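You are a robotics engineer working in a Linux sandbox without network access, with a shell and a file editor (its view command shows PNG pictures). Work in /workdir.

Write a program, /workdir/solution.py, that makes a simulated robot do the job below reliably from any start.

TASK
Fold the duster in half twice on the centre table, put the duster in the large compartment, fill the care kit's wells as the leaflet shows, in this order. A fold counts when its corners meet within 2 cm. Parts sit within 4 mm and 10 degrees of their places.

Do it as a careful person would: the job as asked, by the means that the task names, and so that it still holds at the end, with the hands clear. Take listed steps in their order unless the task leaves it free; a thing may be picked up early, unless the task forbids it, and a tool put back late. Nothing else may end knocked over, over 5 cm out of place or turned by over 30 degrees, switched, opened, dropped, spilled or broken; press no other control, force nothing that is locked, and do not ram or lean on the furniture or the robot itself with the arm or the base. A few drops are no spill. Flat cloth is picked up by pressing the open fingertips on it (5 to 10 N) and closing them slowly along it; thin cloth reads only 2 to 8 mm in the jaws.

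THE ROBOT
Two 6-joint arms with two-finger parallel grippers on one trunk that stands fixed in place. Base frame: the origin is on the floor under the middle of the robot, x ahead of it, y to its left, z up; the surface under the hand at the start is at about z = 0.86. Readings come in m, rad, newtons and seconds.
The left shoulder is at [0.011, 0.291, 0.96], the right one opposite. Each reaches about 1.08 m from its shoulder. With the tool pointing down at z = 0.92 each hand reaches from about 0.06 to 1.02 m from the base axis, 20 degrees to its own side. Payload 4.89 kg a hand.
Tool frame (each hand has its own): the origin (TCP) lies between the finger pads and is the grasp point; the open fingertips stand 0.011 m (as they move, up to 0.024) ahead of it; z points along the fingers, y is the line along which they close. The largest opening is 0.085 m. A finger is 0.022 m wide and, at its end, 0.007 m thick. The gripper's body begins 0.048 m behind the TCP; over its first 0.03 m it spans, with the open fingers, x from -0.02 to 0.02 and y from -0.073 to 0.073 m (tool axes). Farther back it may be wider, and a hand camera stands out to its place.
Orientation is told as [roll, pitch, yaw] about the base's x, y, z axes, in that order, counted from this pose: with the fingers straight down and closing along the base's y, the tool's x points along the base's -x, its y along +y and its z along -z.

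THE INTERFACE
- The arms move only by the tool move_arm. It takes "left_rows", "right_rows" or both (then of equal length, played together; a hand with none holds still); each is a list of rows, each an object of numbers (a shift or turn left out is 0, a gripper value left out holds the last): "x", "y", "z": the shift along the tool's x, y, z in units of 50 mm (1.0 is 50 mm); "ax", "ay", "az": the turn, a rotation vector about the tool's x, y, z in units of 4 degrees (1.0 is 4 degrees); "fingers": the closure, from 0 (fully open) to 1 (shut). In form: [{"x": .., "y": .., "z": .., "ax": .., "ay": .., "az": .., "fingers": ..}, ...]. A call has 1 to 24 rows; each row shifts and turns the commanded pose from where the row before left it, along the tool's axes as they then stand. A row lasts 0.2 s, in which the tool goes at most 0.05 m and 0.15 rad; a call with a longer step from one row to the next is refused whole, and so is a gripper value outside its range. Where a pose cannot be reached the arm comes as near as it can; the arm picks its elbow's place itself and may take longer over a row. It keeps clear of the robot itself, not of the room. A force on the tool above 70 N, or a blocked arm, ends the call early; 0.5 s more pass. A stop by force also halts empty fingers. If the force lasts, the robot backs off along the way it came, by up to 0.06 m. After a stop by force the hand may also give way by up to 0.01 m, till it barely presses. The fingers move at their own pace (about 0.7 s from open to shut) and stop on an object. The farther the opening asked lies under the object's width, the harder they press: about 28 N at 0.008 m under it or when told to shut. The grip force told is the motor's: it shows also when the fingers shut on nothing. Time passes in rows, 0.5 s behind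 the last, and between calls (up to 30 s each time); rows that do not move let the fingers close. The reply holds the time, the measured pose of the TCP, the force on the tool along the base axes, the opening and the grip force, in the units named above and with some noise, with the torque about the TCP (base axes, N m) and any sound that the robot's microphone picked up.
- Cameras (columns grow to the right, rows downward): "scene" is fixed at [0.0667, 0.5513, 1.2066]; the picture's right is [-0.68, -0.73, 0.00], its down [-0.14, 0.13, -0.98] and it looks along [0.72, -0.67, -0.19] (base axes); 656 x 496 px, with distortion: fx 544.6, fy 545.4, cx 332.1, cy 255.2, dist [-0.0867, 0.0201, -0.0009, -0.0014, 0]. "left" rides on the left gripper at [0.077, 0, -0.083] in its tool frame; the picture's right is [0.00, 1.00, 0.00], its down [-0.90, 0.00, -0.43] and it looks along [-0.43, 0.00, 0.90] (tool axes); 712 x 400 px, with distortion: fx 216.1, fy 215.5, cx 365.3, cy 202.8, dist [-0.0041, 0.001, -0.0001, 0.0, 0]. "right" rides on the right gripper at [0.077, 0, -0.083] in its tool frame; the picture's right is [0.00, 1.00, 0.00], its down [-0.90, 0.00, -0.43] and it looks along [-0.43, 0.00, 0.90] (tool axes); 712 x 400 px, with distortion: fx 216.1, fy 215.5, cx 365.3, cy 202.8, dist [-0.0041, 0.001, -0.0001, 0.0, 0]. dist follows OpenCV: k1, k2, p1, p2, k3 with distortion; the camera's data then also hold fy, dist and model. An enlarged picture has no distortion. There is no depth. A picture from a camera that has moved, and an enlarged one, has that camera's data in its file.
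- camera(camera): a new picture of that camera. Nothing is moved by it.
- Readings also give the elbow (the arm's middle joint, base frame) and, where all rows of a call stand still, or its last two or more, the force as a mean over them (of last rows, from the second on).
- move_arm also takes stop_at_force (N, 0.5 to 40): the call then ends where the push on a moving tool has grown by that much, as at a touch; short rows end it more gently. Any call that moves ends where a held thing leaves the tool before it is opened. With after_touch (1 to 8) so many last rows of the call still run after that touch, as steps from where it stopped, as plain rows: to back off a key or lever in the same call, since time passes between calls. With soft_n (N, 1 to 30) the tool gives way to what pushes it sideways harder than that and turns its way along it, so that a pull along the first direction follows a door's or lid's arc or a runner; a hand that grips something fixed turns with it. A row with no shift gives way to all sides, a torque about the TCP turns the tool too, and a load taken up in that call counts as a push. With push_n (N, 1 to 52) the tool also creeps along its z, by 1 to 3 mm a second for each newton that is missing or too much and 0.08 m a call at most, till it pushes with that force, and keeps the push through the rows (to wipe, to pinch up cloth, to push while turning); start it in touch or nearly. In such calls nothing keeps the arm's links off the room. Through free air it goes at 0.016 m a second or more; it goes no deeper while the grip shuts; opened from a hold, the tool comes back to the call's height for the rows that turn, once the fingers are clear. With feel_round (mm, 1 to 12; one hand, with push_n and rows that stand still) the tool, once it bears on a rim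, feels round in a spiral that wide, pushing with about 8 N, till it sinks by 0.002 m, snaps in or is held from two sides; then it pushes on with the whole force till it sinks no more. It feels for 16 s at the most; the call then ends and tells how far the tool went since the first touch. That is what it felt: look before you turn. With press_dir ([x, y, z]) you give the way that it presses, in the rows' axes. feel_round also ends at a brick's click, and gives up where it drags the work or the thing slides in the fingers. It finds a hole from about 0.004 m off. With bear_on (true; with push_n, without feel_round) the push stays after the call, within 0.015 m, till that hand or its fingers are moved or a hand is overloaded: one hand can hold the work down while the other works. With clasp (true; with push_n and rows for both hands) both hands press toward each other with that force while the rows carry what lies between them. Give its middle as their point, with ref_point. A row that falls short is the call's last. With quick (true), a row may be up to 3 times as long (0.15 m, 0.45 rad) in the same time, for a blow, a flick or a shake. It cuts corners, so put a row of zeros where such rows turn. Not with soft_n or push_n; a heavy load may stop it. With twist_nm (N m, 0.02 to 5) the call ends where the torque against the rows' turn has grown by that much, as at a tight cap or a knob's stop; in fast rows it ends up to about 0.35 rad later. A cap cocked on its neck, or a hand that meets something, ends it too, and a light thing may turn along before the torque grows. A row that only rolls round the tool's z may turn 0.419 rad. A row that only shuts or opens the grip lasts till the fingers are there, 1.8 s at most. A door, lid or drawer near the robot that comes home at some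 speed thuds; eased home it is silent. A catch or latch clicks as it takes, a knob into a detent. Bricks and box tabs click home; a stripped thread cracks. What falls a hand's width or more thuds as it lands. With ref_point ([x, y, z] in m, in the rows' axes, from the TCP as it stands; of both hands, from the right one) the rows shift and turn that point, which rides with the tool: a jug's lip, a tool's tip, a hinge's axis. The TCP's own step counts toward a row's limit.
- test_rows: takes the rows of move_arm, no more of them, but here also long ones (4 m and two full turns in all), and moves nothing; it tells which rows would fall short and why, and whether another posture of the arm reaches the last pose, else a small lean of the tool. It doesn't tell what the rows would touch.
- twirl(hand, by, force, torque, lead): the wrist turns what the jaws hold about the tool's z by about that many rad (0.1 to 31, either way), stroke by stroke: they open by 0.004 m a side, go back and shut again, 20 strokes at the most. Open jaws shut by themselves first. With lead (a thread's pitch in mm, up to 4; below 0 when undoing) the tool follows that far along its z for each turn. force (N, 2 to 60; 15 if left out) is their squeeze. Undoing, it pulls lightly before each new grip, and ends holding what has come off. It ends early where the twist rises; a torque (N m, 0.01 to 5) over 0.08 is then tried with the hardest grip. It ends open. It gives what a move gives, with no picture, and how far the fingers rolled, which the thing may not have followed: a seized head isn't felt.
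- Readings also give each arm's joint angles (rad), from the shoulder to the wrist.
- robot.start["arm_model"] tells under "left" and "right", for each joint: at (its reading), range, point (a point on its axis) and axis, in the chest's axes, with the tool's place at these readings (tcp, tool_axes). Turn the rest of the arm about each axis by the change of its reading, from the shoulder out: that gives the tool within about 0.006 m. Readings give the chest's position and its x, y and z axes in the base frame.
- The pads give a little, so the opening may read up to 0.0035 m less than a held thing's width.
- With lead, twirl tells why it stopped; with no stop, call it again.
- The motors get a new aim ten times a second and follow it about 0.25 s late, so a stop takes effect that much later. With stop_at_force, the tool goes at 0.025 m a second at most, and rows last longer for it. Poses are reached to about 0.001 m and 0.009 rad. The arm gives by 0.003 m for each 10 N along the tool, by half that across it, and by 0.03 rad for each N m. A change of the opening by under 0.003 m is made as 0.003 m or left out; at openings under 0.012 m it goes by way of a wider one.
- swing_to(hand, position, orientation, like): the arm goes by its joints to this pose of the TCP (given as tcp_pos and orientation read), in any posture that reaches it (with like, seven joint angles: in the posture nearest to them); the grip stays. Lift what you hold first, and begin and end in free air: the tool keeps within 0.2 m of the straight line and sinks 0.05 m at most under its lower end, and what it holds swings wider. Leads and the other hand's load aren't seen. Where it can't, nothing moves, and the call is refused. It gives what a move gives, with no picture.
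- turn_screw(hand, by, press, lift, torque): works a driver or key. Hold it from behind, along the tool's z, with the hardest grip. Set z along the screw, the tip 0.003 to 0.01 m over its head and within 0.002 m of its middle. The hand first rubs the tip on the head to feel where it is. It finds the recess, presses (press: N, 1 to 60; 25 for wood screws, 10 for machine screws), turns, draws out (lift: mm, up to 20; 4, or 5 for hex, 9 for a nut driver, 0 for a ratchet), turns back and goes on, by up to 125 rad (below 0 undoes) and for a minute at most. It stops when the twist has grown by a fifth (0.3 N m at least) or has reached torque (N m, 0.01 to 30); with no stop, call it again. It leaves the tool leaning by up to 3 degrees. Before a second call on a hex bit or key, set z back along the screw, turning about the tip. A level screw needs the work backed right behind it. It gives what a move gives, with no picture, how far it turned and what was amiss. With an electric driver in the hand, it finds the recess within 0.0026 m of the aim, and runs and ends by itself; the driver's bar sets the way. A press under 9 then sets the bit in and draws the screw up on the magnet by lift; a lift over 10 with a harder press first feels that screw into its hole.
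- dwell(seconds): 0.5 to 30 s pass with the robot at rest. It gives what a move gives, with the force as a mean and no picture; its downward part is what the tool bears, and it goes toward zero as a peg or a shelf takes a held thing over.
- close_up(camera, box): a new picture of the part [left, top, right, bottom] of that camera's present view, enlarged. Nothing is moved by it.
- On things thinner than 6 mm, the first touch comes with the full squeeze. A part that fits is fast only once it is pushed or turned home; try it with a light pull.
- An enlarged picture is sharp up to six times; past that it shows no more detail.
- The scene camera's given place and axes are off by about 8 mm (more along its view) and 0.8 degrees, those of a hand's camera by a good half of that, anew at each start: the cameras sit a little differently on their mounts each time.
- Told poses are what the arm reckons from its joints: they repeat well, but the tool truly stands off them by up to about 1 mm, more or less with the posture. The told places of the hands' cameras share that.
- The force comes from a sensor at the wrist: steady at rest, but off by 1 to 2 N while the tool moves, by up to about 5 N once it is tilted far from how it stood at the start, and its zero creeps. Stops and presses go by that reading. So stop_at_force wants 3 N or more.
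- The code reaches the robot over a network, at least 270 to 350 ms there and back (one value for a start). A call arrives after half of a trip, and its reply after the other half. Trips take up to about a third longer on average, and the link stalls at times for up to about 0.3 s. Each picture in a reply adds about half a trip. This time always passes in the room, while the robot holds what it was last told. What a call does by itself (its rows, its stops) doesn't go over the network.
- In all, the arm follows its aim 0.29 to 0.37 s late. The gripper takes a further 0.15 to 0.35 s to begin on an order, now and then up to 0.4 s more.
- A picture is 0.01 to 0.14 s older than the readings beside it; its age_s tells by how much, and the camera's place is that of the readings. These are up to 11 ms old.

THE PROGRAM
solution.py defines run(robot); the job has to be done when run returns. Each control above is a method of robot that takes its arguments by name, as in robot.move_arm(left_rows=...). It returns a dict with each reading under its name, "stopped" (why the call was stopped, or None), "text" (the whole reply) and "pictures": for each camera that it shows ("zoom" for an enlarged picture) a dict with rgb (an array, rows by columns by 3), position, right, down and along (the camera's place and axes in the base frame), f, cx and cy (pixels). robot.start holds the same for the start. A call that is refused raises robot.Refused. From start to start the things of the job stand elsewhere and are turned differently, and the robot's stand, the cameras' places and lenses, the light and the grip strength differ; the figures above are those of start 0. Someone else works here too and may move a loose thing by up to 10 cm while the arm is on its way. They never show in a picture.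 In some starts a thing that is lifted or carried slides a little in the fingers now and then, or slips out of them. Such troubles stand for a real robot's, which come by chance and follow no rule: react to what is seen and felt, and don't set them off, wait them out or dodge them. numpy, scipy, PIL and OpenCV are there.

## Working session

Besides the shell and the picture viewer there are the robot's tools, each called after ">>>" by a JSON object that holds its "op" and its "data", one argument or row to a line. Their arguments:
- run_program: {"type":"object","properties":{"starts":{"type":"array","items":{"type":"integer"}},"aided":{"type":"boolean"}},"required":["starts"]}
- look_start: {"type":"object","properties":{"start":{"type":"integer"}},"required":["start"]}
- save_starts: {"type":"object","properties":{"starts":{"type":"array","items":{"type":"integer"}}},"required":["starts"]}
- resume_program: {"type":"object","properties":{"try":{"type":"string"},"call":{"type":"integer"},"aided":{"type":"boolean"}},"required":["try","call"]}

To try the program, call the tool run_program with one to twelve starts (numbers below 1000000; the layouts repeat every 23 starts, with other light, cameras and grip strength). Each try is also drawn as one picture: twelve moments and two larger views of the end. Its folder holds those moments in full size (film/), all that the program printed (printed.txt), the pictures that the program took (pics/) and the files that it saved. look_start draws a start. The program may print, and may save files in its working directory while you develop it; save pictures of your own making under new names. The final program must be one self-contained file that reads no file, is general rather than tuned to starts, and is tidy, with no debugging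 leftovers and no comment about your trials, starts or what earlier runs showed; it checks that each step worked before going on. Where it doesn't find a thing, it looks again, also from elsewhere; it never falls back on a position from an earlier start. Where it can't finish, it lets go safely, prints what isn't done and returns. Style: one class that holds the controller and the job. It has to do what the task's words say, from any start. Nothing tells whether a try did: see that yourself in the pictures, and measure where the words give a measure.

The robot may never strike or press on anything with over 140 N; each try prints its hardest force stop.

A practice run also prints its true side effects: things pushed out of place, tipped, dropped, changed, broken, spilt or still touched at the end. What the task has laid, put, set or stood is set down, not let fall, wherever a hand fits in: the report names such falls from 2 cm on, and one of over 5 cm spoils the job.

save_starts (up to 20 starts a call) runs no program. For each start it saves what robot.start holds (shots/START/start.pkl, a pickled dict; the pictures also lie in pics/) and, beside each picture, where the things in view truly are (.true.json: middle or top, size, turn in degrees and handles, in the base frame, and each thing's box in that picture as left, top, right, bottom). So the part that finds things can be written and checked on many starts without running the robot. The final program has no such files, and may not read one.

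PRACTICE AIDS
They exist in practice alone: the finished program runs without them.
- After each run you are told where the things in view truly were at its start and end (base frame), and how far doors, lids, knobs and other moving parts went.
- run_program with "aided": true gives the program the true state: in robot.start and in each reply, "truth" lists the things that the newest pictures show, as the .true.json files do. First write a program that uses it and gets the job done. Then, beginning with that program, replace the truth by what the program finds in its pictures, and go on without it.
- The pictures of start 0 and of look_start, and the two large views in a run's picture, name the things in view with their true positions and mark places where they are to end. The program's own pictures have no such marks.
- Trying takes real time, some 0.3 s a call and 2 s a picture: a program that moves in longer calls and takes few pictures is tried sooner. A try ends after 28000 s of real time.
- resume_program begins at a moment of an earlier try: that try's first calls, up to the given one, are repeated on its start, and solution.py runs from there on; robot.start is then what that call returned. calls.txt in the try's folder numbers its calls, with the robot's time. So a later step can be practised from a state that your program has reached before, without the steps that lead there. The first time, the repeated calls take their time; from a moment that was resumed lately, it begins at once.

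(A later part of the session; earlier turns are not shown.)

```bash
cd /workdir; cat src/40_parts.py
```

```text
    # ---- handling the parts ----

    def grips(self, name):
        """Ways to hold a part, cheapest first: (cost, lean from its axis, its foot and its axis in the tool frame)."""
        radius, _, body, _ = PARTS[name]["shape"][0]
        tip, length = tip_ahead(2 * radius), self.length(name)
        heights = np.arange(0.0005, length, 0.001)
        options = []
        for lean, height, beyond in itertools.product(np.radians([0, 10, 20, 30, 38, 45, 52, 64, 75, 90, 105]),
                                                      np.arange(0.01, body - 0.005, 0.004), (0.0, 0.005, 0.01)):
            for side in (1, -1) if lean else (1,):
                axis = vec(side * np.sin(lean), 0, -np.cos(lean))
                foot = vec(0, 0, tip - beyond) - height * axis
                x, _, z = (foot + heights[:, None] * axis).T
                held = heights[(np.abs(x) < 0.0105) & (z < tip) & (z > tip - 0.037) & (heights < body)]
                fouls = (np.abs(x) < 0.02 + radius) & (z - radius * np.sin(lean) < tip - np.where(heights < body, 0.04, 0.056))
                if len(held) >= 10 and not fouls.any() and (beyond == 0 or lean > 0.6):
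                    cost = 0.06 * max(22 - len(held), 0) + 15 * abs(held.mean() - 0.45 * length)
                    options.append((cost + (2 * lean if lean < 0.6 else abs(lean - (0.8 if lean < 1 else 1.57))), lean, foot, axis))
        return sorted(options, key=lambda option: option[0])

    @staticmethod
    def holds(grip, foot, axis, spins):
        """Tool poses, one for each spin about its axis, that hold a part at the given pose in the given grip."""
        first = unit(np.cross(UP if abs(axis[2]) < 0.95 else vec(1, 0, 0), axis))
        closing = turn(np.outer(spins, axis)) @ first
        world = tool_axes(np.broadcast_to(axis, closing.shape), closing)
        axes = world @ tool_axes(grip[3], vec(0, 1, 0)).T
        return foot - axes @ grip[2], axes

    def take_as_held(self, name, part):
        """Notes how a part at a pose lies in the right hand, and points round it, and under it, to keep clear of things."""
        point, axes = self.pose("right")
        foot, axis = (part["foot"] - point) @ axes * vec(1, 0, 1), unit(part["axis"] @ axes * vec(1, 0, 1))
        self.grip = 0.0, np.arccos(-axis[2]), foot, axis
        ring = turn(np.outer(np.arange(8) * np.pi / 4, axis)) @ vec(0, 1, 0)
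        points = np.vstack([foot + height * axis + 1.08 * radius * ring for radius, low, high, _ in PARTS[name]["shape"]
                            for height in np.linspace(low, high, 3)])
        points = np.vstack([points, points[:8] - SAG * UP @ axes])
        self.load["right"] = np.column_stack([points, np.zeros(len(points))])

    def held_pose(self):
        point, axes = self.pose("right")
        return {"foot": point + axes @ self.grip[2], "axis": axes @ self.grip[3], "mark": 1.0}

    def best_hold(self, name, grip, foot, axis, spare, at_well=False):
        """The cost and the spin of the best way to stand at a part's pose, with the fingers so much wider than it."""
        spins = np.arange(36) * np.pi / 18 if abs(axis[2]) > 0.2 else vec(0, np.pi)
        points, axes = self.holds(grip, foot, axis, spins)
        good = axes[:, 2, 2] < -0.57
        for rise in (0.0, 0.045):
            good &= self.reachable("right", points + rise * UP, axes, STRETCH + 0.004 * (rise > 0))
        if not good.any():
            return np.inf, 0.0
        spins, points, axes = spins[good], points[good], axes[good]
        opening = 2 * PARTS[name]["shape"][0][0] + spare
        floor = np.min([self.clearance("right", points, axes, size, list(self.parts), False) for size in (opening, opening - spare)], 0)
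        around = np.min([self.clearance("right", points + rise * UP, axes, opening, [name, *self.fixtures], False)
                         for rise in (0.0, 0.02, 0.045)], 0)
        cost = (3 * np.clip(1 - around / 0.008, 0, 1) + 0.3 * np.clip(1 - floor / 0.003, 0, 1) + 2 * np.abs(axes[:, 2, 1])
                + (0.5 if at_well else 0.2) * (1 + axes[:, 0, 0]) + 0.1 * np.abs(self.skeleton("right", points, axes)["roll"]))
        cost[(around < 0.001) | (floor < 0.0005)] = np.inf
        return cost.min(), spins[np.argmin(cost)]

    def free_spots(self, name, origin, lying):
        """Level places away from the duster's side where a part can be put down, the nearest and roomiest first."""
        near, far, right, left = self.board
        radius = self.length(name) / 2 if lying else PARTS[name]["shape"][0][0]
        local = grid((near + 0.012, far - 0.1, right - 0.14, left - 0.12), 0.012, 0).reshape(-1, 3)
        level = ~inside(local, self.board, radius + 0.02) | inside(local, self.board, -radius - 0.008) & (not lying)
        spots = placed(self.bench, local[level & (local[:, 0] > near + radius)])
        spots = spots[~inside(in_frame(self.case, spots), CASE_AREA, radius + 0.012)]
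        spots[:, 2] = self.support(spots)
        room = np.minimum(self.distance(spots + 0.015 * UP, [name, *self.fixtures]) - radius, 0.05)
        cost = np.linalg.norm(spots - origin, axis=1) - 12 * room
        chosen = []
        for index in np.argsort(cost):
            if room[index] > 0.02 and all(np.linalg.norm(spots[index] - other) > 0.05 for other in chosen):
                chosen.append(spots[index])
        return chosen[:5]

    def plan_move(self, name, to_well):
        """How to take a part nearer to its well: straight in, else stood up, else laid with its top toward the robot; or None."""
        radius = PARTS[name]["shape"][0][0]
        part = self.held_pose() if self.grip else self.parts[name]
        toward = -heading(self.bench[2])
        beds = [spot + radius * UP - toward * self.length(name) / 2 for spot in self.free_spots(name, part["foot"], True)]
        for at_well, least, most, feet, axis in ((True, 0.0, 0.6, [self.well(name)] if to_well else [], UP),
                                                 (False, 0.0, 1.0, self.free_spots(name, part["foot"], False), UP),
                                                 (False, 0.6, 2.5, beds, toward)):
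            best = {"cost": np.inf}
            for grip in [self.grip] if self.grip else self.grips(name):
                if feet and grip[0] < best["cost"] and least <= grip[1] < most:
                    taking, spin = (0.0, 0.0) if self.grip else self.best_hold(name, grip, part["foot"], part["axis"], TAKING_ROOM)
                    for rank, foot in enumerate(feet if grip[0] + taking < best["cost"] else ()):
                        putting, end_spin = self.best_hold(name, grip, foot, axis, LEAVING_ROOM, at_well)
                        cost = grip[0] + taking + putting + 0.2 * rank
                        if cost < best["cost"]:
                            best = {"cost": cost, "grip": grip, "spin": spin, "at_well": at_well,
                                    "foot": foot, "axis": axis, "end_spin": end_spin}
            if best["cost"] < np.inf:
                return best
        return None

    def hold_pose(self, grip, part, spin):
        points, axes = self.holds(grip, part["foot"], part["axis"], [spin])
        return points[0], axes[0]

    def hover(self, pose, opening):
        """The lowest pose straight above the given one that is well clear of everything."""
        points = pose[0] + np.outer(np.arange(0.015, 0.16, 0.005), UP)
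        axes = np.broadcast_to(pose[1], (len(points), 3, 3))
        free = self.clearance("right", points, axes, opening) > 0.013
        if self.load["right"] is None:
            free &= self.clearance("right", points, axes, 0.01) > 0.013
        return self.within_reach("right", points[min(len(free) - np.argmin(free[::-1]), len(free) - 1) if not free.all() else 0], pose[1])

    def seen_again(self, name, view):
        """A resting part's pose fitted anew in one view."""
        return self.fit_part(name, [view], self.parts[name]["foot"], self.parts[name]["axis"], freedom(self.parts[name]["axis"]))

    def all_in_place(self, view, target):
        """Whether the loose parts round the target are still where they were last seen, as far as a view shows."""
        for name, known in self.parts.items():
            if name not in self.seated | {target} and known["mark"] > 0 and np.linalg.norm(self.middle(name) - self.middle(target)) < 0.16:
                part = self.seen_again(name, view)
                if part["visible"] > 0.7 and part["mark"] < 0.8 * LIKELY:
                    log("moved?", name, part["mark"], part["visible"], self.err(name, known))
                    return False
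        return True

    def make_room(self, name):
        """Gets a lying part away from what keeps the fingers off its sides: lifted by its ends if the jaws span them, else rolled."""
        foot, axis, length = self.parts[name]["foot"], self.parts[name]["axis"], self.length(name)
        radius, _, body, _ = PARTS[name]["shape"][0]
        if abs(axis[2]) > 0.5:
            raise Trouble("the " + name + " is hemmed in")
        line = foot + np.outer([0, 0.5, 1], length * axis) + 0.006 * UP
        aside = max((way * unit(np.cross(axis, UP)) for way in (-1, 1)), key=lambda aside: self.distance(line + 0.025 * aside, [name]).min())
        spanned = length + TAKING_ROOM <= FULL_OPENING + 0.001
        opening = min(length + TAKING_ROOM, FULL_OPENING) * spanned
        tip = foot + (length / 2 * axis + 0.004 * aside - 0.002 * UP if spanned else body / 2 * axis - 0.007 * aside + (radius - 0.005) * UP)
        leant = np.concatenate([self.leanings(tool_axes(-UP, way * axis), 0.6)[0] for way in (-1, 1)])
        points = tip - tip_ahead(opening) * leant[..., 2]
        good = self.clearance("right", points, leant, opening, [name, "case", "board", "table"]) > 0.002
        good &= self.reachable("right", points, leant) & self.reachable("right", points + 0.04 * (aside + UP), leant)
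        if not good.any():
            raise Trouble("the " + name + " is hemmed in")
        cost = leant[:, 2, 2] - 3 * np.abs(leant[..., 1] @ axis) + 0.01 * np.abs(self.skeleton("right", points, leant)["roll"])
        point, axes = (options[good][np.argmin(cost[good])] for options in (points, leant))
        log("ROOM", name, spanned, aside, axes[:, 2])
        self.travel({"right": (point + 0.04 * UP, axes)}, opening)
        self.move([{"right": (point, axes)}], 0.005, stop_at_force=3)
        if spanned:
            self.stay(["right"], 4, np.linspace(length + 0.006, length - 0.009, 4))
            self.move([{"right": (point + by, axes)} for by in (0.016 * UP, 0.016 * UP + 0.04 * aside)], 0.006)
            self.shift(["right"], -0.02 * UP, step=0.003, stop_at_force=3)
            self.stay(["right"], 4, np.linspace(length, opening, 4))
        else:
            self.shift(["right"], 0.034 * aside, step=0.003, push_n=3)
        self.shift(["right"], 0.04 * UP, step=0.01)

    def approach(self, name, to_well):
        """Brings the hand over a part, confirms by sight where it is, and returns the plan for moving it."""
        doubted = None
        for _ in range(4):
            if self.parts.get(name, {"mark": 0})["mark"] == 0:
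                self.survey()
                if name in self.seated:
                    return None
                if self.parts.get(name, {"mark": 0})["mark"] == 0:
                    raise Trouble("the " + name + " was not found")
            plan, before = self.plan_move(name, to_well), self.parts[name]
            confirmed = doubted is not None and np.linalg.norm(doubted - before["foot"]) < 0.005
            if plan is None:
                log("noway", name, confirmed, self.err(name, before))
                if confirmed:
                    self.make_room(name)
                doubted, before["mark"] = before["foot"], 0.0
                continue
            self.travel({"right": self.hover(self.hold_pose(plan["grip"], before, plan["spin"]), FULL_OPENING)}, FULL_OPENING)
            undisturbed = doubted is not None or self.all_in_place(self.picture("right"), name)
            part = self.seen_again(name, self.close_up("right", self.middle(name) + (self.length(name) / 2 + 0.015) * CORNERS))
            moved = np.linalg.norm(part["foot"] - before["foot"])
            log("approach", name, plan["at_well"], plan["cost"], "lean", plan["grip"][1], undisturbed, part["mark"], moved, self.err(name, part))
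            if undisturbed and part["mark"] > (LIKELY if moved < 0.004 else SURE):
                self.parts[name] = part
                if moved < 0.004:
                    return plan
            elif confirmed:
                return plan
            else:
                doubted, before["mark"] = before["foot"], 0.0
        raise Trouble("the " + name + " could not be seen clearly")

    def gripping(self, name):
        return abs(self.width("right") - 2 * PARTS[name]["shape"][0][0] + 0.001) < 0.0045

    def steer(self, offset, goal):
        """Shifts the right hand sideways till the readings put a point of the tool frame over the goal."""
        for _ in range(3):
            point, axes = self.pose("right")
            miss = at_height(goal - point - axes @ offset, 0)
            if np.linalg.norm(miss) < 0.0003:
                break
            self.shift(["right"], miss)

    def take(self, name, plan):
        point, axes = self.hold_pose(plan["grip"], self.parts[name], plan["spin"])
        width = 2 * PARTS[name]["shape"][0][0]
        self.move([{"right": (self.hover((point, axes), width + TAKING_ROOM)[0], axes)}], opening=width + TAKING_ROOM)
        stop = self.move([{"right": (point, axes)}], 0.006, stop_at_force=6)
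        if stop and np.linalg.norm(self.pose("right")[0] - point) > 0.004:
            raise Trouble("the fingers met something above the " + name)
        self.steer(plan["grip"][2], self.parts[name]["foot"])
        self.stay(["right"], 3, np.linspace(width + 0.006, width - 0.01, 3))
        self.call("dwell", seconds=0.5)
        if not self.gripping(name):
            raise Trouble("the " + name + " is not in the fingers")
        self.take_as_held(name, self.parts.pop(name))

    def skimming(self, ways):
        """Row poses through waypoints, each as low as is clear of things, and how far the held part is over the ground."""
        points, axes = self.trace([{"right": pose} for pose in ways], CARRY_STEP, 0.09)["right"]
        points, axes = np.vstack([self.aim["right"][0], points]), np.concatenate([[self.aim["right"][1]], axes])
        points[:, 2] = 0
        centres, radii = self.balls("right", points, axes, self.width("right"))
        rungs = np.arange(1.09, 0.875, -0.005)
        free = np.array([(self.distance(centres + rung * UP) - radii).min(-1) > 0.007 for rung in rungs])
        lowest = rungs[np.maximum(np.argmin(free, 0) - 1, 0)]
        rows = np.arange(len(points))
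        points[:, 2] = np.max(lowest - 0.01 * np.maximum(np.abs(rows[:, None] - rows) - 1, 0), 1)
        bottom = points[:, 2] + (axes[:, 2] @ self.load["right"][:, :3].T).min(1)
        return points, axes, bottom - self.support(points)

    def carry(self, name, goal):
        """Takes the held part to a pose gently and low, and as far as can be over the case, whose walls would stop a roll."""
        middle = self.grip[2] + self.grip[3] * self.length(name) / 2
        near, far, right, left = widened(CASE_AREA, -0.045)

        def over_case(pose, aside):
            local = np.clip(in_frame(self.case, pose[0] + pose[1] @ middle) + vec(0, aside, 0), (near, right, 0), (far, left, 2))
            return placed(self.case, local) - pose[1] @ middle, pose[1]

        best = np.inf, None
        for ways in [[over_case(self.aim["right"], aside), over_case(goal, 0), goal] for aside in (0, -0.07, 0.07)] + [[goal]]:
            points, axes, fall = self.skimming(ways)
            exposed = ~inside(in_frame(self.case, points + axes @ middle), CASE_AREA, -0.015)
            turning = np.linalg.norm(np.gradient(axes @ self.grip[3], axis=0), axis=1) > 0.02
            risk = np.sum((fall + 0.02) * (1 + exposed * (2 + 3 * turning)))
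            if risk < best[0] and self.reachable("right", points, axes, STRETCH + 0.008).all():
                best = risk, (points, axes)
        if best[1] is None:
            return self.travel({"right": goal}, step=CARRY_STEP)
        stop = (self.move([{"right": (best[1][0][0], best[1][1][0])}], CARRY_STEP) or self.play({"right": best[1]})
                or self.move([{"right": goal}], CARRY_STEP))
        if stop:
            raise Trouble("the arm was stopped: " + stop)

    def track_case(self, view):
        """Measures the case anew from close by, so that the arm's own small errors drop out; tells whether it could."""
        case, fit = self.fit_case([view], self.case, reaches=(0.004, 0.002, 0.001), play=0.004)
        log("sight", fit, (placed(case, vec(0, -0.1, 0)) - placed(self.case, vec(0, -0.1, 0)))[:2] * 1000)
        if fit > 0.45:
            self.set_case(case)
        return fit > 0.45

    def lower(self, goal):
        """Lowers the held part till it touches; returns how far above its goal its foot should then be."""
        down = self.held_pose()["foot"][2] - goal[2] + 0.008
        self.shift(["right"], -down * UP, step=0.004, stop_at_force=4)
        log("lower", (self.held_pose()["foot"] - goal) * 1000, vec(*self.state["right_contact_force"]))
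        return self.held_pose()["foot"][2] - goal[2]

    def set_down(self, plan):
        """Brings the held part down on its goal, feeling for the well if it meets the rim; returns how far it stays short."""
        goal = plan["foot"]
        point, axes = self.hold_pose(self.grip, plan, plan["end_spin"])
        self.move([{"right": (at_height(point, self.aim["right"][0][2]), axes)}], CARRY_STEP)
        over = goal[2] + (0.023 if plan["at_well"] else 0.01)
        if self.shift(["right"], min(over - self.held_pose()["foot"][2], 0) * UP, step=0.005, stop_at_force=4):
            return self.held_pose()["foot"][2] - goal[2]
        self.steer(self.grip[2], goal)
        short = self.lower(goal)
        if plan["at_well"] and 0.008 < short < PLATE - CASE_FLOOR + 0.006:
            self.stay(["right"], 3, push_n=5, feel_round=4, press_dir=(-UP @ self.aim["right"][1]).tolist())
            log("feel", (self.held_pose()["foot"] - goal) * 1000)
            if self.held_pose()["foot"][2] < goal[2] + short - 0.0015:
                short = self.lower(goal)
        return short

    def put(self, name, plan):
        """Carries the held part to its goal. One that has slid in the fingers is stood on a free spot, to be taken anew."""
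        sighted = True
        for _ in range(3):
            self.carry(name, self.hover(self.hold_pose(self.grip, plan, plan["end_spin"]), self.width("right")))
            if self.gripping(name) and plan["at_well"]:
                sighted = self.track_case(self.close_up("right", plan["foot"] + vec(-0.01, 0, 0.015) + vec(0.06, 0.08, 0) * CORNERS))
                plan["foot"] = self.well(name)
                log("inhand", name, self.err(name, self.held_pose()))
            short = self.set_down(plan) if self.gripping(name) and (sighted or not plan["at_well"]) else np.inf
            if not self.gripping(name):
                break
            if short < (0.008 if plan["at_well"] else 0.04):
                self.let_go(name, {"foot": plan["foot"], "axis": plan["axis"], "mark": float(sighted)})
                return plan["at_well"]
            if short < np.inf:
                held = self.held_pose()
                self.take_as_held(name, {**held, "foot": at_height(held["foot"], min(held["foot"][2], PLATE))})
                self.shift(["right"], 0.02 * UP, step=0.01)
            log("REGRIP", name, short)
            plan = self.plan_move(name, False)
            if plan is None:
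                break
        raise Trouble("the " + name + " could not be put down")

    def let_go(self, name, part):
        opening = 2 * PARTS[name]["shape"][0][0] + LEAVING_ROOM
        self.stay(["right"], 4, np.minimum(opening, np.linspace(opening - 0.006, opening + 0.003, 4)))
        self.grip = self.load["right"] = None
        self.parts[name] = part
        point, axes = self.aim["right"]
        self.move([{"right": (point + 0.015 * UP, axes)}, {"right": self.hover((point, axes), FULL_OPENING)}], 0.012)

    def check_seat(self, name):
        """Looks whether the part just let go stands in its well."""
        self.stay(["right"], 3, FULL_OPENING)
        view = self.close_up("right", self.middle(name) + vec(0.06, 0.08, 0.04) * CORNERS)
        self.seated.add(name)
        self.track_case(view)
        if not self.sits(name, [view]):
            self.survey()

    def move_part(self, name, to_well):
        """One move of a part toward its well; tells whether it went as planned."""
        try:
            plan = self.approach(name, to_well)
            if plan:
                self.take(name, plan)
                if self.put(name, plan):
                    self.check_seat(name)
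            return True
        except Trouble as trouble:
            log("TROUBLE", trouble)
            self.let_all_go()
            self.survey()
            return False

    def shift_neighbour(self, name):
        """Stands the nearest loose part that may be in a part's way somewhere else."""
        gaps = {other: np.linalg.norm(self.middle(other) - self.middle(name)) for other in self.parts
                if name in self.parts and other not in self.seated | {name}}
        if min(gaps.values(), default=np.inf) < 0.075:
            self.move_part(min(gaps, key=gaps.get), False)

    def fill_wells(self):
        """Seats the parts in the leaflet's order, and goes over them again as long as a last look finds one amiss."""
        patience = dict.fromkeys(PARTS, 14)
        self.survey()
        for _ in range(3):
            for name in PARTS:
                while name not in self.seated and patience[name] > 0:
                    done = self.move_part(name, True)
                    patience[name] -= 1 if done else 3
                    if not done and patience[name] < 9:
                        self.shift_neighbour(name)
            self.survey()
            if all(name in self.seated or patience[name] <= 0 for name in PARTS):
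                break
```

```bash
cd /workdir; cat src/30_camera.py
```

```text
    # ---- cameras ----

    def view_of(self, hand, picture):
        told = np.column_stack([picture["right"], picture["down"], picture["along"]])
        view = {"hand": hand, "rgb": picture["rgb"], "told": (vec(*picture["position"]), told),
                "focal": vec(picture["f"], picture.get("fy", picture["f"])), "centre": vec(picture["cx"], picture["cy"]),
                "dist": picture.get("dist", np.zeros(5)), "tool": self.pose(hand), "opening": self.width(hand)}
        return self.developed(view)

    @staticmethod
    def mounted(view, mount):
        """A view whose told camera pose is corrected by a shift and a turn in the camera's own axes."""
        position, axes = view["told"]
        return {**view, "position": position + axes @ mount[:3], "axes": axes @ turn(mount[3:])}

    def developed(self, view):
        """Adds the corrected pose, balanced colours and the mask of what the fingers leave free."""
        view = self.mounted(view, self.mount[view["hand"]])
        white = self.white[view["hand"]]
        colours = cv2.GaussianBlur((view["rgb"] / (170.0 if white is None else white)).astype(np.float32), (0, 0), 0.8)
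        hsv = cv2.cvtColor(colours, cv2.COLOR_RGB2HSV)
        hsv[..., 0] = (hsv[..., 0] + 30) % 360 - 30
        free = np.ones(colours.shape[:2], np.float32)
        point, axes = view["tool"]
        tips, links = self.finger_balls(view["opening"]), self.hand_balls(view["opening"])[:16]
        for balls, side in itertools.product((tips, links), (-1, 1)):
            cloud = (balls[:, None, :3] + (balls[:, None, 3:] + 0.0015) * CORNERS)[side * balls[:, 1] > 0].reshape(-1, 3)
            self.blank(free, view, point + cloud @ axes.T)
        return {**view, "colours": colours, "tones": np.log(colours + 0.25), "hsv": hsv, "free": free, "likeness": {}}

    @staticmethod
    def blank(mask, view, cloud):
        cv2.fillConvexPoly(mask, cv2.convexHull(np.clip(project(view, cloud), -5000, 5000).astype(np.int32)), 0)

    def picture(self, hand):
        return self.view_of(hand, self.call("camera", camera=hand)["pictures"][hand])

    def close_up(self, hand, points):
        """An enlarged view of the space that the given points span."""
        lens = self.robot.start["pictures"][hand]
        point, axes = self.pose(hand)
        now = self.mounted({"told": (point + axes @ CAMERA_MOUNT, axes @ CAMERA_AXES), "focal": lens["f"],
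                            "centre": vec(lens["cx"], lens["cy"]), "dist": np.zeros(5)}, self.mount[hand])
        pixels = project(now, np.reshape(points, (-1, 3)))
        size = vec(*lens["rgb"].shape[1::-1])
        half = np.minimum(np.maximum(np.ptp(pixels, axis=0) / 2, size / 12), size / 2)
        middle = np.clip((pixels.min(0) + pixels.max(0)) / 2, half, size - half)
        box = [int(round(edge)) for edge in (*(middle - half), *(middle + half))]
        return self.view_of(hand, self.call("close_up", camera=hand, box=box)["pictures"]["zoom"])

    def viewpoint(self, hand, target, distance, axes=TOOL_DOWN, alone=False):
        """A free pose, leant as little as can be from the given axes, that has the target in clear sight."""
        leant, _ = self.leanings(axes)
        for further in (0.0, 0.04, 0.08, 0.14):
            points = target - leant @ ((distance + further) * CLEAR_SIGHT + CAMERA_MOUNT)
            good = self.reachable(hand, points, leant, STRETCH - 0.005)
            good &= self.clearance(hand, points, leant, FULL_OPENING) > 0.02
            good &= alone | (self.apart_from_other(hand, points, leant) > 0.02)
            if good.any():
                return points[np.argmax(good)], leant[np.argmax(good)]
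        raise Trouble("no place to look from")

    def look(self, hand, target, distance, extent, axes=TOOL_DOWN):
        """Brings a camera to bear on a box (half sizes: extent) around the target and returns the view."""
        self.travel({hand: self.viewpoint(hand, target, distance, axes)}, FULL_OPENING if self.load[hand] is None else None)
        self.call("dwell", seconds=0.5)
        return self.close_up(hand, target + extent * CORNERS)

    # ---- finding the case ----

    def well(self, name):
        return placed(self.case, vec(*PARTS[name]["well"], CASE_FLOOR))

    def plate_middle(self):
        return placed(self.case, vec(0, (PLATE_AREA[2] + PLATE_AREA[3]) / 2, PLATE))

    def spot_case(self, view):
        """How well the dark case on its light board can be matched in a wide view, and its place and turn there."""
        step, area, half = 0.002, (0.35, 1.3, -0.9, 0.5), 0.23
        pixels = project(view, grid(area, step, RIM - 0.003))
        plan, shown = sample(view["tones"][..., 2], pixels), sample(view["free"], pixels) > 0.99
        plan[~shown] = plan[shown].mean()
        cells = grid((-half, half + step / 2, -half, half + step / 2), step, 0)
        best = -1.0, None
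        for angle in np.radians(np.arange(-42, 43, 3)):
            local = cells @ turn(angle * UP)
            dark = inside(local, CASE_AREA) - 0.5 * inside(local, PLATE_AREA)
            used = inside(local, CASE_AREA, 0.025) & ~inside(local, COMPARTMENT_AREA, -0.018)
            for name, part in PARTS.items():
                beside = np.linalg.norm(local[..., :2] - part["well"], axis=-1) - part["shape"][0][0]
                dark[beside < WELL_PLAY] = 1.0
                used &= (beside > 0.015) | (name not in self.seated)
            pattern = ((dark[used].mean() - dark) * used).astype(np.float32)
            weight = (used / used.sum()).astype(np.float32)
            spread = cv2.matchTemplate(plan ** 2, weight, cv2.TM_CCORR) - cv2.matchTemplate(plan, weight, cv2.TM_CCORR) ** 2
            fit = cv2.matchTemplate(plan, pattern, cv2.TM_CCORR) / (used.sum() * pattern[used].std() * np.sqrt(spread + 0.003))
            row, column = np.unravel_index(np.argmax(fit), fit.shape)
            if fit[row, column] > best[0]:
                best = fit[row, column], vec(area[0] + half + row * step, area[2] + half + column * step, angle)
        return best

    def plate_edges(self, eye):
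        """Points on the free wells' rims and the plate's border as seen from an eye, the ways onto the plate, and weights."""
        ring = np.array([heading(angle) for angle in np.arange(32) * np.pi / 16])
        pieces = [(vec(*part["well"], PLATE) + (part["shape"][0][0] + WELL_PLAY) * ring, ring, np.ones(len(ring)))
                  for name, part in PARTS.items() if name not in self.seated]
        near, far, right, left = PLATE_AREA
        corners = np.array([(near, right, PLATE), (far, right, PLATE), (far, left, PLATE), (near, left, PLATE)])
        for start, end in zip(corners, np.roll(corners, -1, 0)):
            inward = np.cross(UP, unit(end - start))
            line = np.linspace(start, end, 22)[1:-1] + (RIM - PLATE) * UP * ((eye - start) @ inward < 0)
            pieces.append((line, np.tile(inward, (len(line), 1)), np.full(len(line), 0.25)))
        return [np.concatenate(column) for column in zip(*pieces)]

    def fit_case(self, views, case, mount=None, reaches=(0.005, 0.002, 0.001), play=0.1):
        """Fits the case, and a camera's mount if one is given, to the plate's edges; also tells the share that fits."""
        guess = np.concatenate([case, [] if mount is None else mount])
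        doubt = vec(play, play, 6 * play, *[0.015] * 3, *[0.025] * 3)[:len(guess)]

        def shown(view, values, points):
            return project(view if mount is None else self.mounted(view, values[3:]), placed(values, points))

        def misses(values):
            return np.concatenate([weights * np.sum((shown(view, values, points) - edges) * normals, -1)
                                   for view, points, edges, normals, weights in seen] + [(values - guess) / doubt])

        values, masks = guess, [self.unhidden(view) for view in views]
        for reach in reaches:
            seen, count = [], 0
            for view, mask in zip(views, masks):
                points, inward, weights = self.plate_edges(in_frame(values, view["position"]))
                pixels = shown(view, values, points)
                normals = unit(shown(view, values, points + 1e-4 * np.cross(inward, UP)) - pixels)[:, ::-1] * vec(-1, 1)
                normals *= np.sign(np.sum(normals * (shown(view, values, points + 1e-4 * inward) - pixels), -1))[:, None]
                span = max(2.0, reach * pixels_per_metre(view, placed(values, points.mean(0))))
                edges, steepness = nearest_edges(view["tones"][..., 1], pixels, normals, span)
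                visible = sample(mask, pixels[None])[0] > 0.99
                good = visible & (steepness > 0.015)
                seen.append((view, points[good], edges[good], normals[good], weights[good]))
                count += visible.sum()
            values = least_squares(misses, values, loss="cauchy", f_scale=0.7, x_scale=0.001).x
        gaps = misses(values)[:-len(guess)] / np.concatenate([weights for *_, weights in seen])
        return values, np.sum(np.abs(gaps) < 2.0) / max(count, 16)

    def fit_mount(self, hand, views, play):
        """Finds how a hand's camera is mounted from its views of the wells; returns the pose of the case that goes with it."""
        fits = [self.fit_case(views, self.case, np.zeros(6), (*np.geomspace(reach, 0.001, 6), 0.001), play) for reach in (0.008, 0.014, 0.02)]
        values, fit = max(fits, key=lambda fit: fit[1])
        log("mount", hand, vec(*[f[1] for f in fits]), values[3:] * 1000, values[:3] * 1000)
        if fit < 0.75:
            raise Trouble("the wells could not be measured")
        self.mount[hand] = values[3:]
        return values[:3]

    def set_case(self, case):
        """Takes a new pose of the case, and of the parts that sit in it."""
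        self.case = case
        self.fixtures["case"] = [box_on(case, CASE_AREA, TABLE, RIM), box_on(case, PLATE_AREA, PLATE, 2.0),
                                 box_on(case, COMPARTMENT_AREA, CASE_FLOOR + self.lining, 2.0)]
        for name in self.seated:
            self.parts[name] = {"foot": self.well(name), "axis": UP, "mark": 1.0}

    def balance(self, view):
        """Takes the grey board's colour beside the case as that camera's white."""
        local = grid(widened(CASE_AREA, 0.045), 0.004, BOARD)
        pixels = project(view, placed(self.case, local[~inside(local, CASE_AREA, 0.015) & (local[..., 0] < 0)]))[None]
        self.white[view["hand"]] = np.median(sample(view["rgb"], pixels)[sample(view["free"], pixels) > 0.99], 0)

    def find_board(self, view):
        step = 0.002
        self.bench = self.case
        cells = grid(widened(CASE_AREA, 0.2), step, BOARD)
        grey = np.clip(2 - sample(view["hsv"][..., 1], project(view, placed(self.bench, cells))) / 0.07, -1, 1)
        grey[inside(cells, CASE_AREA, 0.02)] = 0
        cover = ndimage.uniform_filter(grey, np.round(BOARD_SIZE / step).astype(int), mode="constant", cval=-1)
        x, y, _ = cells.reshape(-1, 3)[np.argmax(cover + 2 * inside(cells, (0, 0, 0, 0), 0.06))] - step / 2
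        self.board = widened((x, x, y, y), *BOARD_SIZE / 2)
        self.fixtures["board"] = [box_on(self.bench, self.board, TABLE, BOARD)]

    def look_for_case(self):
        """Finds the case from high above and returns the view that shows it."""
        last = [] if self.case is None else [self.case + vec(-0.03, 0, 0)]
        for place in last + [(0.76, -0.2), (0.85, 0.0), (0.8, -0.45)]:
            wide = self.look("right", at_height(place, TABLE), 0.45, vec(0.25, 0.4 if last else 0.5, 0))
            fit, case = self.spot_case(wide)
            log("spot", fit, case)
            if fit > 0.51:
                self.set_case(self.fit_case([wide], case)[0])
                return wide
        raise Trouble("the care kit was not found")

    def find_case(self):
        """Finds the case and its board, and with its wells finds how the right hand's camera is mounted."""
        self.fixtures["unseen"] = [UNSEEN]
        wide = self.look_for_case()
        views = [self.look("right", self.plate_middle(), distance, vec(0.11, 0.07, 0),
                           turn(vec(roll, pitch, 0)) @ turn(yaw * UP) @ TOOL_DOWN)
                 for yaw, pitch, roll, distance in ((1.4, 0, 0.3, 0.25), (0.6, 0.35, -0.25, 0.33), (0, -0.35, 0, 0.23),
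                                                    (-1.4, 0, -0.3, 0.25), (0, 0.15, 0, 0.23))]
        self.set_case(self.fit_mount("right", views + [wide], 0.1))
        self.balance(self.developed(wide))
        self.find_board(self.developed(wide))

    def support(self, points, margin=0.0):
        """The height of the surface under points."""
        local = in_frame(self.case, points)
        return np.select([inside(local, PLATE_AREA), inside(local, CASE_AREA),
                          inside(in_frame(self.bench, points), self.board, margin)],
                         [PLATE, CASE_FLOOR + self.lining, BOARD], TABLE)

    # ---- finding the parts ----

    @staticmethod
    def length(name):
        return PARTS[name]["shape"][-1][2]

    def middle(self, name):
        return self.parts[name]["foot"] + self.parts[name]["axis"] * self.length(name) / 2

    def unhidden(self, view, name=None):
        """The mask of the pixels that neither the fingers nor the other parts cover, nor, for a black part, the case's walls."""
        mask = view["free"].copy()
        if name and PARTS[name]["shape"][0][3] == "black":
            near, far, right, left = CASE_AREA
            for wall in ((near, near, right, left), (far, far, right, left), (near, far, right, right), (near, far, left, left),
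                         (near, far, PLATE_AREA[3], COMPARTMENT_AREA[2])):
                centre, axes, half = box_on(self.case, widened(wall, 0.002), BOARD, RIM)
                self.blank(mask, view, centre + (half * CORNERS) @ axes.T)
        if self.grip:
            self.blank(mask, view, view["tool"][0] + self.load["right"][:-8, :3] @ view["tool"][1].T)
        distances = {other: np.linalg.norm(self.middle(other) - view["position"]) for other in self.parts}
        for other, part in self.parts.items():
            if other != name and part["mark"] > 0 and distances[other] < distances.get(name, 9) + 0.01:
                for radius, low, high, _ in PARTS[other]["shape"]:
                    low = PLATE - CASE_FLOOR if other in self.seated and low == 0 else low - 0.001
                    self.blank(mask, view, outline(view, part["foot"][None], part["axis"][None],
                                                   (radius + 0.001, low, high + 0.001))[0][0])
        return mask

    def outlines(self, name, view, foot, axis, count=8):
        """The colour and the outline of each of a part's cylinders; what is sunk into the plate has no share."""
        shape = PARTS[name]["shape"]
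        for index, cylinder in enumerate(shape):
            points, pixels, normals, share = outline(view, foot, axis, cylinder, count, *shape[index + 1:])
            sunk = (points[..., 2] < PLATE - 0.002) & inside(in_frame(self.case, foot), PLATE_AREA)[:, None]
            yield cylinder[3], points, pixels, normals, share * ~sunk

    def evidence(self, name, views, masks, foot, axis, gap):
        """For arrays of poses: how well the visible outline shows the part's colour against another, and how much is visible."""
        total = seen = 0.0
        for view, mask in zip(views, masks):
            span = (gap * pixels_per_metre(view, foot + axis * self.length(name) / 2))[:, None, None]
            for index, (colour, _, pixels, normals, share) in enumerate(self.outlines(name, view, foot, axis)):
                within, without = pixels - span * normals, pixels + span * normals
                step = np.linalg.norm(sample(view["tones"], within) - sample(view["tones"], without), axis=-1)
                share = (0.4 if index and colour == "black" else 1.0) * share * sample(mask, within)
                tint = sample(likeness(view, colour), within)
                total += np.sum(share * tint * np.minimum(step / COLOURS[colour][3], 1), -1)
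                seen += share.sum(-1)
        return total / np.maximum(seen, min(0.3 + 0.3 * len(views), 1.2)), seen

    def fit_part(self, name, views, foot, axis, play, masks=None):
        """Moves a part's rough pose within its play (shifts, turns) till its outline lies on edges; marks it from 0 to 1.

        Each picture may shift a little as well, as the arm's readings are not exact.
        """
        masks = masks or [self.unhidden(view, name) for view in views]
        half = self.length(name) / 2
        start = foot + half * axis
        scales = [pixels_per_metre(view, start) for view in views]
        values = np.zeros(5 + 2 * len(views))

        def posed(values):
            shifted = [{**view, "centre": view["centre"] + 0.0007 * scale * shift}
                       for view, scale, shift in zip(views, scales, values[5:].reshape(-1, 2))]
            return start + values[:3] @ play[0], turn(values[3:5] @ play[1]), shifted

        def gaps(values):
            centre, turned, shifted = posed(values)
            return np.concatenate([np.sum((project(shifted[index], centre + local @ turned.T) - edges) * normals, -1) / scales[index]
                                   for index, local, edges, normals in seen])

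        for reach in (0.005, 0.003, 0.002, 0.001):
            centre, turned, shifted = posed(values)
            seen, columns = [], []
            for index, (view, mask, scale) in enumerate(zip(shifted, masks, scales)):
                for colour, (points,), (pixels,), (normals,), (share,) in self.outlines(
                        name, view, (centre - half * turned @ axis)[None], (turned @ axis)[None], 16):
                    rough = 0.0007 * (colour == "bristle")
                    edges, steepness = nearest_edges(view["tones"], pixels, normals, max(1.5, (reach + rough) * scale),
                                                     likeness(view, colour), 0.0012 * scale)
                    tint = sample(likeness(view, colour), (edges - 0.0012 * scale * normals)[None])[0]
                    seen.append((index, (points - centre) @ turned, edges, normals))
                    columns.append([share * (sample(mask, pixels[None])[0] > 0.99), 0 * share + rough,
                                    np.minimum(steepness / (0.2 * COLOURS[colour][3]), 1) * (0.5 + 0.5 * tint)])
            shares, roughness, trusts = np.hstack(columns)
            for _ in range(3):
                now = gaps(values)
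                slopes = np.stack([gaps(values + 1e-3 * step) - now for step in np.eye(len(values))], 1) / 1e-3
                weights = shares * trusts / (1 + (now / (0.3 * reach + roughness)) ** 2) / 0.0001 ** 2
                values = values - np.linalg.solve(slopes.T * weights @ slopes + np.eye(len(values)),
                                                  slopes.T * weights @ now + values)
        centre, turned, shifted = posed(values)
        foot, axis = centre - half * turned @ axis, turned @ axis
        fitting = np.sum(shares * trusts * (np.abs(gaps(values)) < 0.0007 + roughness)) / max(shares.sum(), 0.6)
        shown, visible = self.evidence(name, shifted, masks, foot[None], axis[None], 0.0015)
        return {"foot": foot, "axis": axis, "mark": np.sqrt(shown[0] * fitting), "visible": visible[0]}

    def best_fits(self, name, views, masks, foot, axis, play, count):
        """Fits the most promising few of many rough poses."""
        marks = self.evidence(name, views, masks, foot, axis, 0.0025)[0]
        radius, _, body, _ = PARTS[name]["shape"][0]
        others = [other for other, part in self.parts.items() if other == name or part["mark"] == 0]
        for height in (0.3 * body, 0.7 * body):
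            marks[self.distance(foot + height * axis, [*others, *self.fixtures]) < radius - 0.004] = 0
        for _ in range(count):
            best = np.argmax(marks)
            if marks[best] > 0.15:
                yield self.fit_part(name, views, foot[best], axis[best], play(axis[best]), masks)
            marks[(np.linalg.norm(foot - foot[best], axis=1) < 0.012) & (axis @ axis[best] > 0.95)] = 0

    def search(self, name, views, places, askew):
        """The best pose of a part near any of the given places (standing, lying or, if asked, askew) and its close rivals."""
        radius, _, body, colour = PARTS[name]["shape"][0]
        half = self.length(name) / 2
        masks = [self.unhidden(view, name) for view in views]
        floor = places + (self.support(places) - places[:, 2])[:, None] * UP
        lures = []
        for view, mask in zip(views, masks):
            busy = np.linalg.norm(cv2.morphologyEx(view["tones"], cv2.MORPH_GRADIENT, np.ones((3, 3))), axis=-1)
            lure = (likeness(view, colour) * mask * (0.1 + np.minimum(2 * busy / COLOURS[colour][3], 1) ** 2)).astype(np.float32)
            size = radius * view["focal"][0] / max(view["position"][2] - PLATE, 0.1)
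            lures.append(cv2.GaussianBlur(lure, (0, 0), size) - 0.7 * cv2.GaussianBlur(lure, (0, 0), 2.5 * size))

        def tilted(tilt, count, around=2 * np.pi):
            return [np.cos(tilt) * UP + np.sin(tilt) * heading(angle) for angle in np.arange(count) * around / count]

        ends = len(PARTS[name]["shape"])
        postures = [([UP] + tilted(0.38, 4 if half < radius else 0), half, 700), (tilted(np.pi / 2, 10 * ends, np.pi * ends), radius, 700)]
        if askew:
            postures += [(tilted(tilt, 14), body / 2 * np.cos(tilt) + radius * np.sin(tilt) - 0.005, 300) for tilt in (0.4, 0.8, 1.2)]
        found = []
        for axes, rise, count in postures:
            middles = floor + rise * UP
            lure = np.max([sample(image, project(view, middles)[:, None])[:, 0] for view, image in zip(views, lures)], 0)
            middles = middles[np.argsort(-lure)[:count]]
            axis = np.repeat(axes, len(middles), 0)
            foot = np.tile(middles, (len(axes), 1)) - axis * (half if rise == half else body / 2)
            found += self.best_fits(name, views, masks, foot, axis, lambda rough: freedom(rough, 0.01 if askew else 0.003, 0.15),
                                    4 if count > 300 else 2)
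        rivals = []
        for part in sorted(found, key=lambda part: -part["mark"]):
            apart = all(np.linalg.norm(part["foot"] - other["foot"] + half * (part["axis"] - other["axis"])) > 0.02 for other in rivals)
            if apart and part["mark"] > max([0.7 * SURE] + [other["mark"] - 0.15 for other in rivals]):
                rivals.append(part)
        return rivals[:3]

    def top_first(self, name, views, part):
        """Turns a lying part's pose end for end if its seam, or else its place beside the board, says so."""
        foot, axis, length = part["foot"], part["axis"], self.length(name)
        if len(PARTS[name]["shape"]) > 1:
            return part
        vote = 10 * axis[2] if abs(axis[2]) > 0.5 else 0.02 * np.sign(axis @ (foot - at_height(self.bench, foot[2])))
        for view in views if PARTS[name]["seam"] and abs(axis[2]) <= 0.5 else ():
            near = unit(np.cross(axis, np.cross(view["position"] - foot, axis)))
            band = PARTS[name]["shape"][0][0] * turn(np.linspace(-0.9, 0.9, 15)[:, None] * axis) @ near
            for sign, height in ((1, SEAM * length), (-1, (1 - SEAM) * length)):
                pixels = project(view, foot + (height + np.arange(-0.0035, 0.0036, 0.00025))[:, None, None] * axis + band)
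                if sample(view["free"], pixels).min() > 0.99:
                    tones = sample(view["tones"], pixels)
                    line = np.median(np.linalg.norm(2 * tones[5:-5] - tones[:-10] - tones[10:], axis=-1), 1)
                    vote += sign * line.max()
        return part if vote > 0 else {**part, "foot": foot + length * axis, "axis": -axis}

    def levelled(self, name, views, part):
        """A fitted pose made exact if the part plainly stands or lies on a level surface, else None."""
        radius, _, body, _ = PARTS[name]["shape"][0]
        foot, axis = part["foot"], part["axis"]
        under = self.support(foot + np.outer([0.005, body - 0.005], axis))
        if axis[2] > np.cos(0.2):
            top = foot + axis * self.length(name)
            foot, axis = at_height(top, self.support(top, radius / 2)), UP
        elif abs(axis[2]) < 0.3 and under[0] == under[1]:
            foot, axis = at_height(foot, under[0] + radius), unit(at_height(axis, 0))
        else:
            return None
        level = self.fit_part(name, views, foot, axis, freedom(axis))
        in_case = inside(in_frame(self.case, foot), CASE_AREA, 0.01)
        return level if level["mark"] > part["mark"] - 0.15 and not in_case else None

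    def inspect(self, name, guess):
        """Measures a part's doubtful pose from close by and from three sides."""
        half = self.length(name) / 2
        middle = guess["foot"] + half * guess["axis"]
        views = [self.look("right", middle, 0.23, half + 0.025, turn(lean) @ turn(yaw * UP) @ TOOL_DOWN)
                 for yaw, lean in ((1.2, vec(0.3, 0, 0)), (0, vec(0, -0.3, 0)), (-1.2, vec(-0.3, 0, 0)))]
        places = at_height(middle, 0) + grid(widened((0, 0, 0, 0), 0.025), 0.002, 0).reshape(-1, 3)
        fits = [self.fit_part(name, views, guess["foot"], guess["axis"], freedom(guess["axis"], 0.02, 0.3)),
                *self.search(name, views, places, True)]
        part = self.top_first(name, views, max(fits, key=lambda part: part["mark"]))
        log("inspected", name, guess["mark"], part["mark"], self.err(name, part))
        return self.levelled(name, views, part) or part

    def sits(self, name, views):
        """Whether views show a part standing in its well."""
        part = self.fit_part(name, views, self.well(name), UP, freedom(UP, lean=0.15 if len(views) > 1 else 1e-4))
        log("sits", name, len(views), part["mark"], part["visible"], (part["foot"] - self.well(name)) * 1000, part["axis"][2])
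        top = part["foot"] + self.length(name) * (part["axis"] - UP)
        return part["mark"] > (LIKELY if name in self.seated else SURE) and np.linalg.norm(top - self.well(name)) < 0.0045

    def check_case(self):
        """Finds the case anew and sees which parts sit in their wells; returns the views of the plate."""
        self.look_for_case()
        views = [self.look("right", self.plate_middle() + 0.02 * UP, 0.28, vec(0.13, 0.1, 0.02), turn(vec(roll, 0.1, 0)) @ TOOL_DOWN)
                 for roll in (0.4, -0.4)]
        self.set_case(self.fit_case(views, self.case)[0])
        if len(self.seated) > 3:
            shifts = [self.fit_part(name, views, self.well(name), UP, freedom(UP))["foot"] - self.well(name) for name in self.seated]
            self.set_case(self.case + at_height(np.median(shifts, 0), 0))
        self.seated = {name for name in PARTS if self.sits(name, views)}
        self.set_case(self.case)
        return views

    def survey(self):
        """Looks for all parts: in front of the case first, then farther round for those that are missing."""
        self.fixtures["unseen"] = [UNSEEN]
        views, doubts = self.check_case() if self.parts else [], {}
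        wanted = sorted(set(PARTS) - self.seated, key=lambda name: list(COLOURS).index(PARTS[name]["shape"][0][3]))
        for name in set(wanted) & set(self.parts):
            self.parts[name]["mark"] = 0.0
        near, _, right, left = self.board
        for x, ys in ((near + 0.05, (right + 0.03, (right + left) / 2, left)), (near + 0.2, (left, 0, right - 0.05)),
                      (near + 0.12, (right - 0.12, -0.1, 0.1, left + 0.15))):
            if not wanted:
                break
            views += [self.look("right", placed(self.bench, vec(x, y, PLATE)), 0.31, vec(0.12, 0.19, 0)) for y in ys]
            places = placed(self.bench, grid((near - 0.06, x + 0.13, min(ys) - 0.18, max(ys) + 0.16), 0.004, 0).reshape(-1, 3))
            for name in list(wanted):
                rivals = self.search(name, views, places, len(views) > 5)
                log("search", name, len(views), vec(0, *[r["mark"] for r in rivals]), self.err(name, rivals[0]) if rivals else "")
                if rivals:
                    level = self.levelled(name, views, self.top_first(name, views, rivals[0]))
                    self.parts[name] = level or rivals[0]
                    doubts[name] = [] if level and len(rivals) == 1 else rivals
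                    if rivals[0]["mark"] > (SURE if PARTS[name]["shape"][0][3] not in ("black", "white") else 0.55):
                        wanted.remove(name)
        for name, rivals in doubts.items():
            if rivals:
                self.parts[name] = max((self.inspect(name, rival) for rival in rivals), key=lambda part: part["mark"])
        del self.fixtures["unseen"]
```

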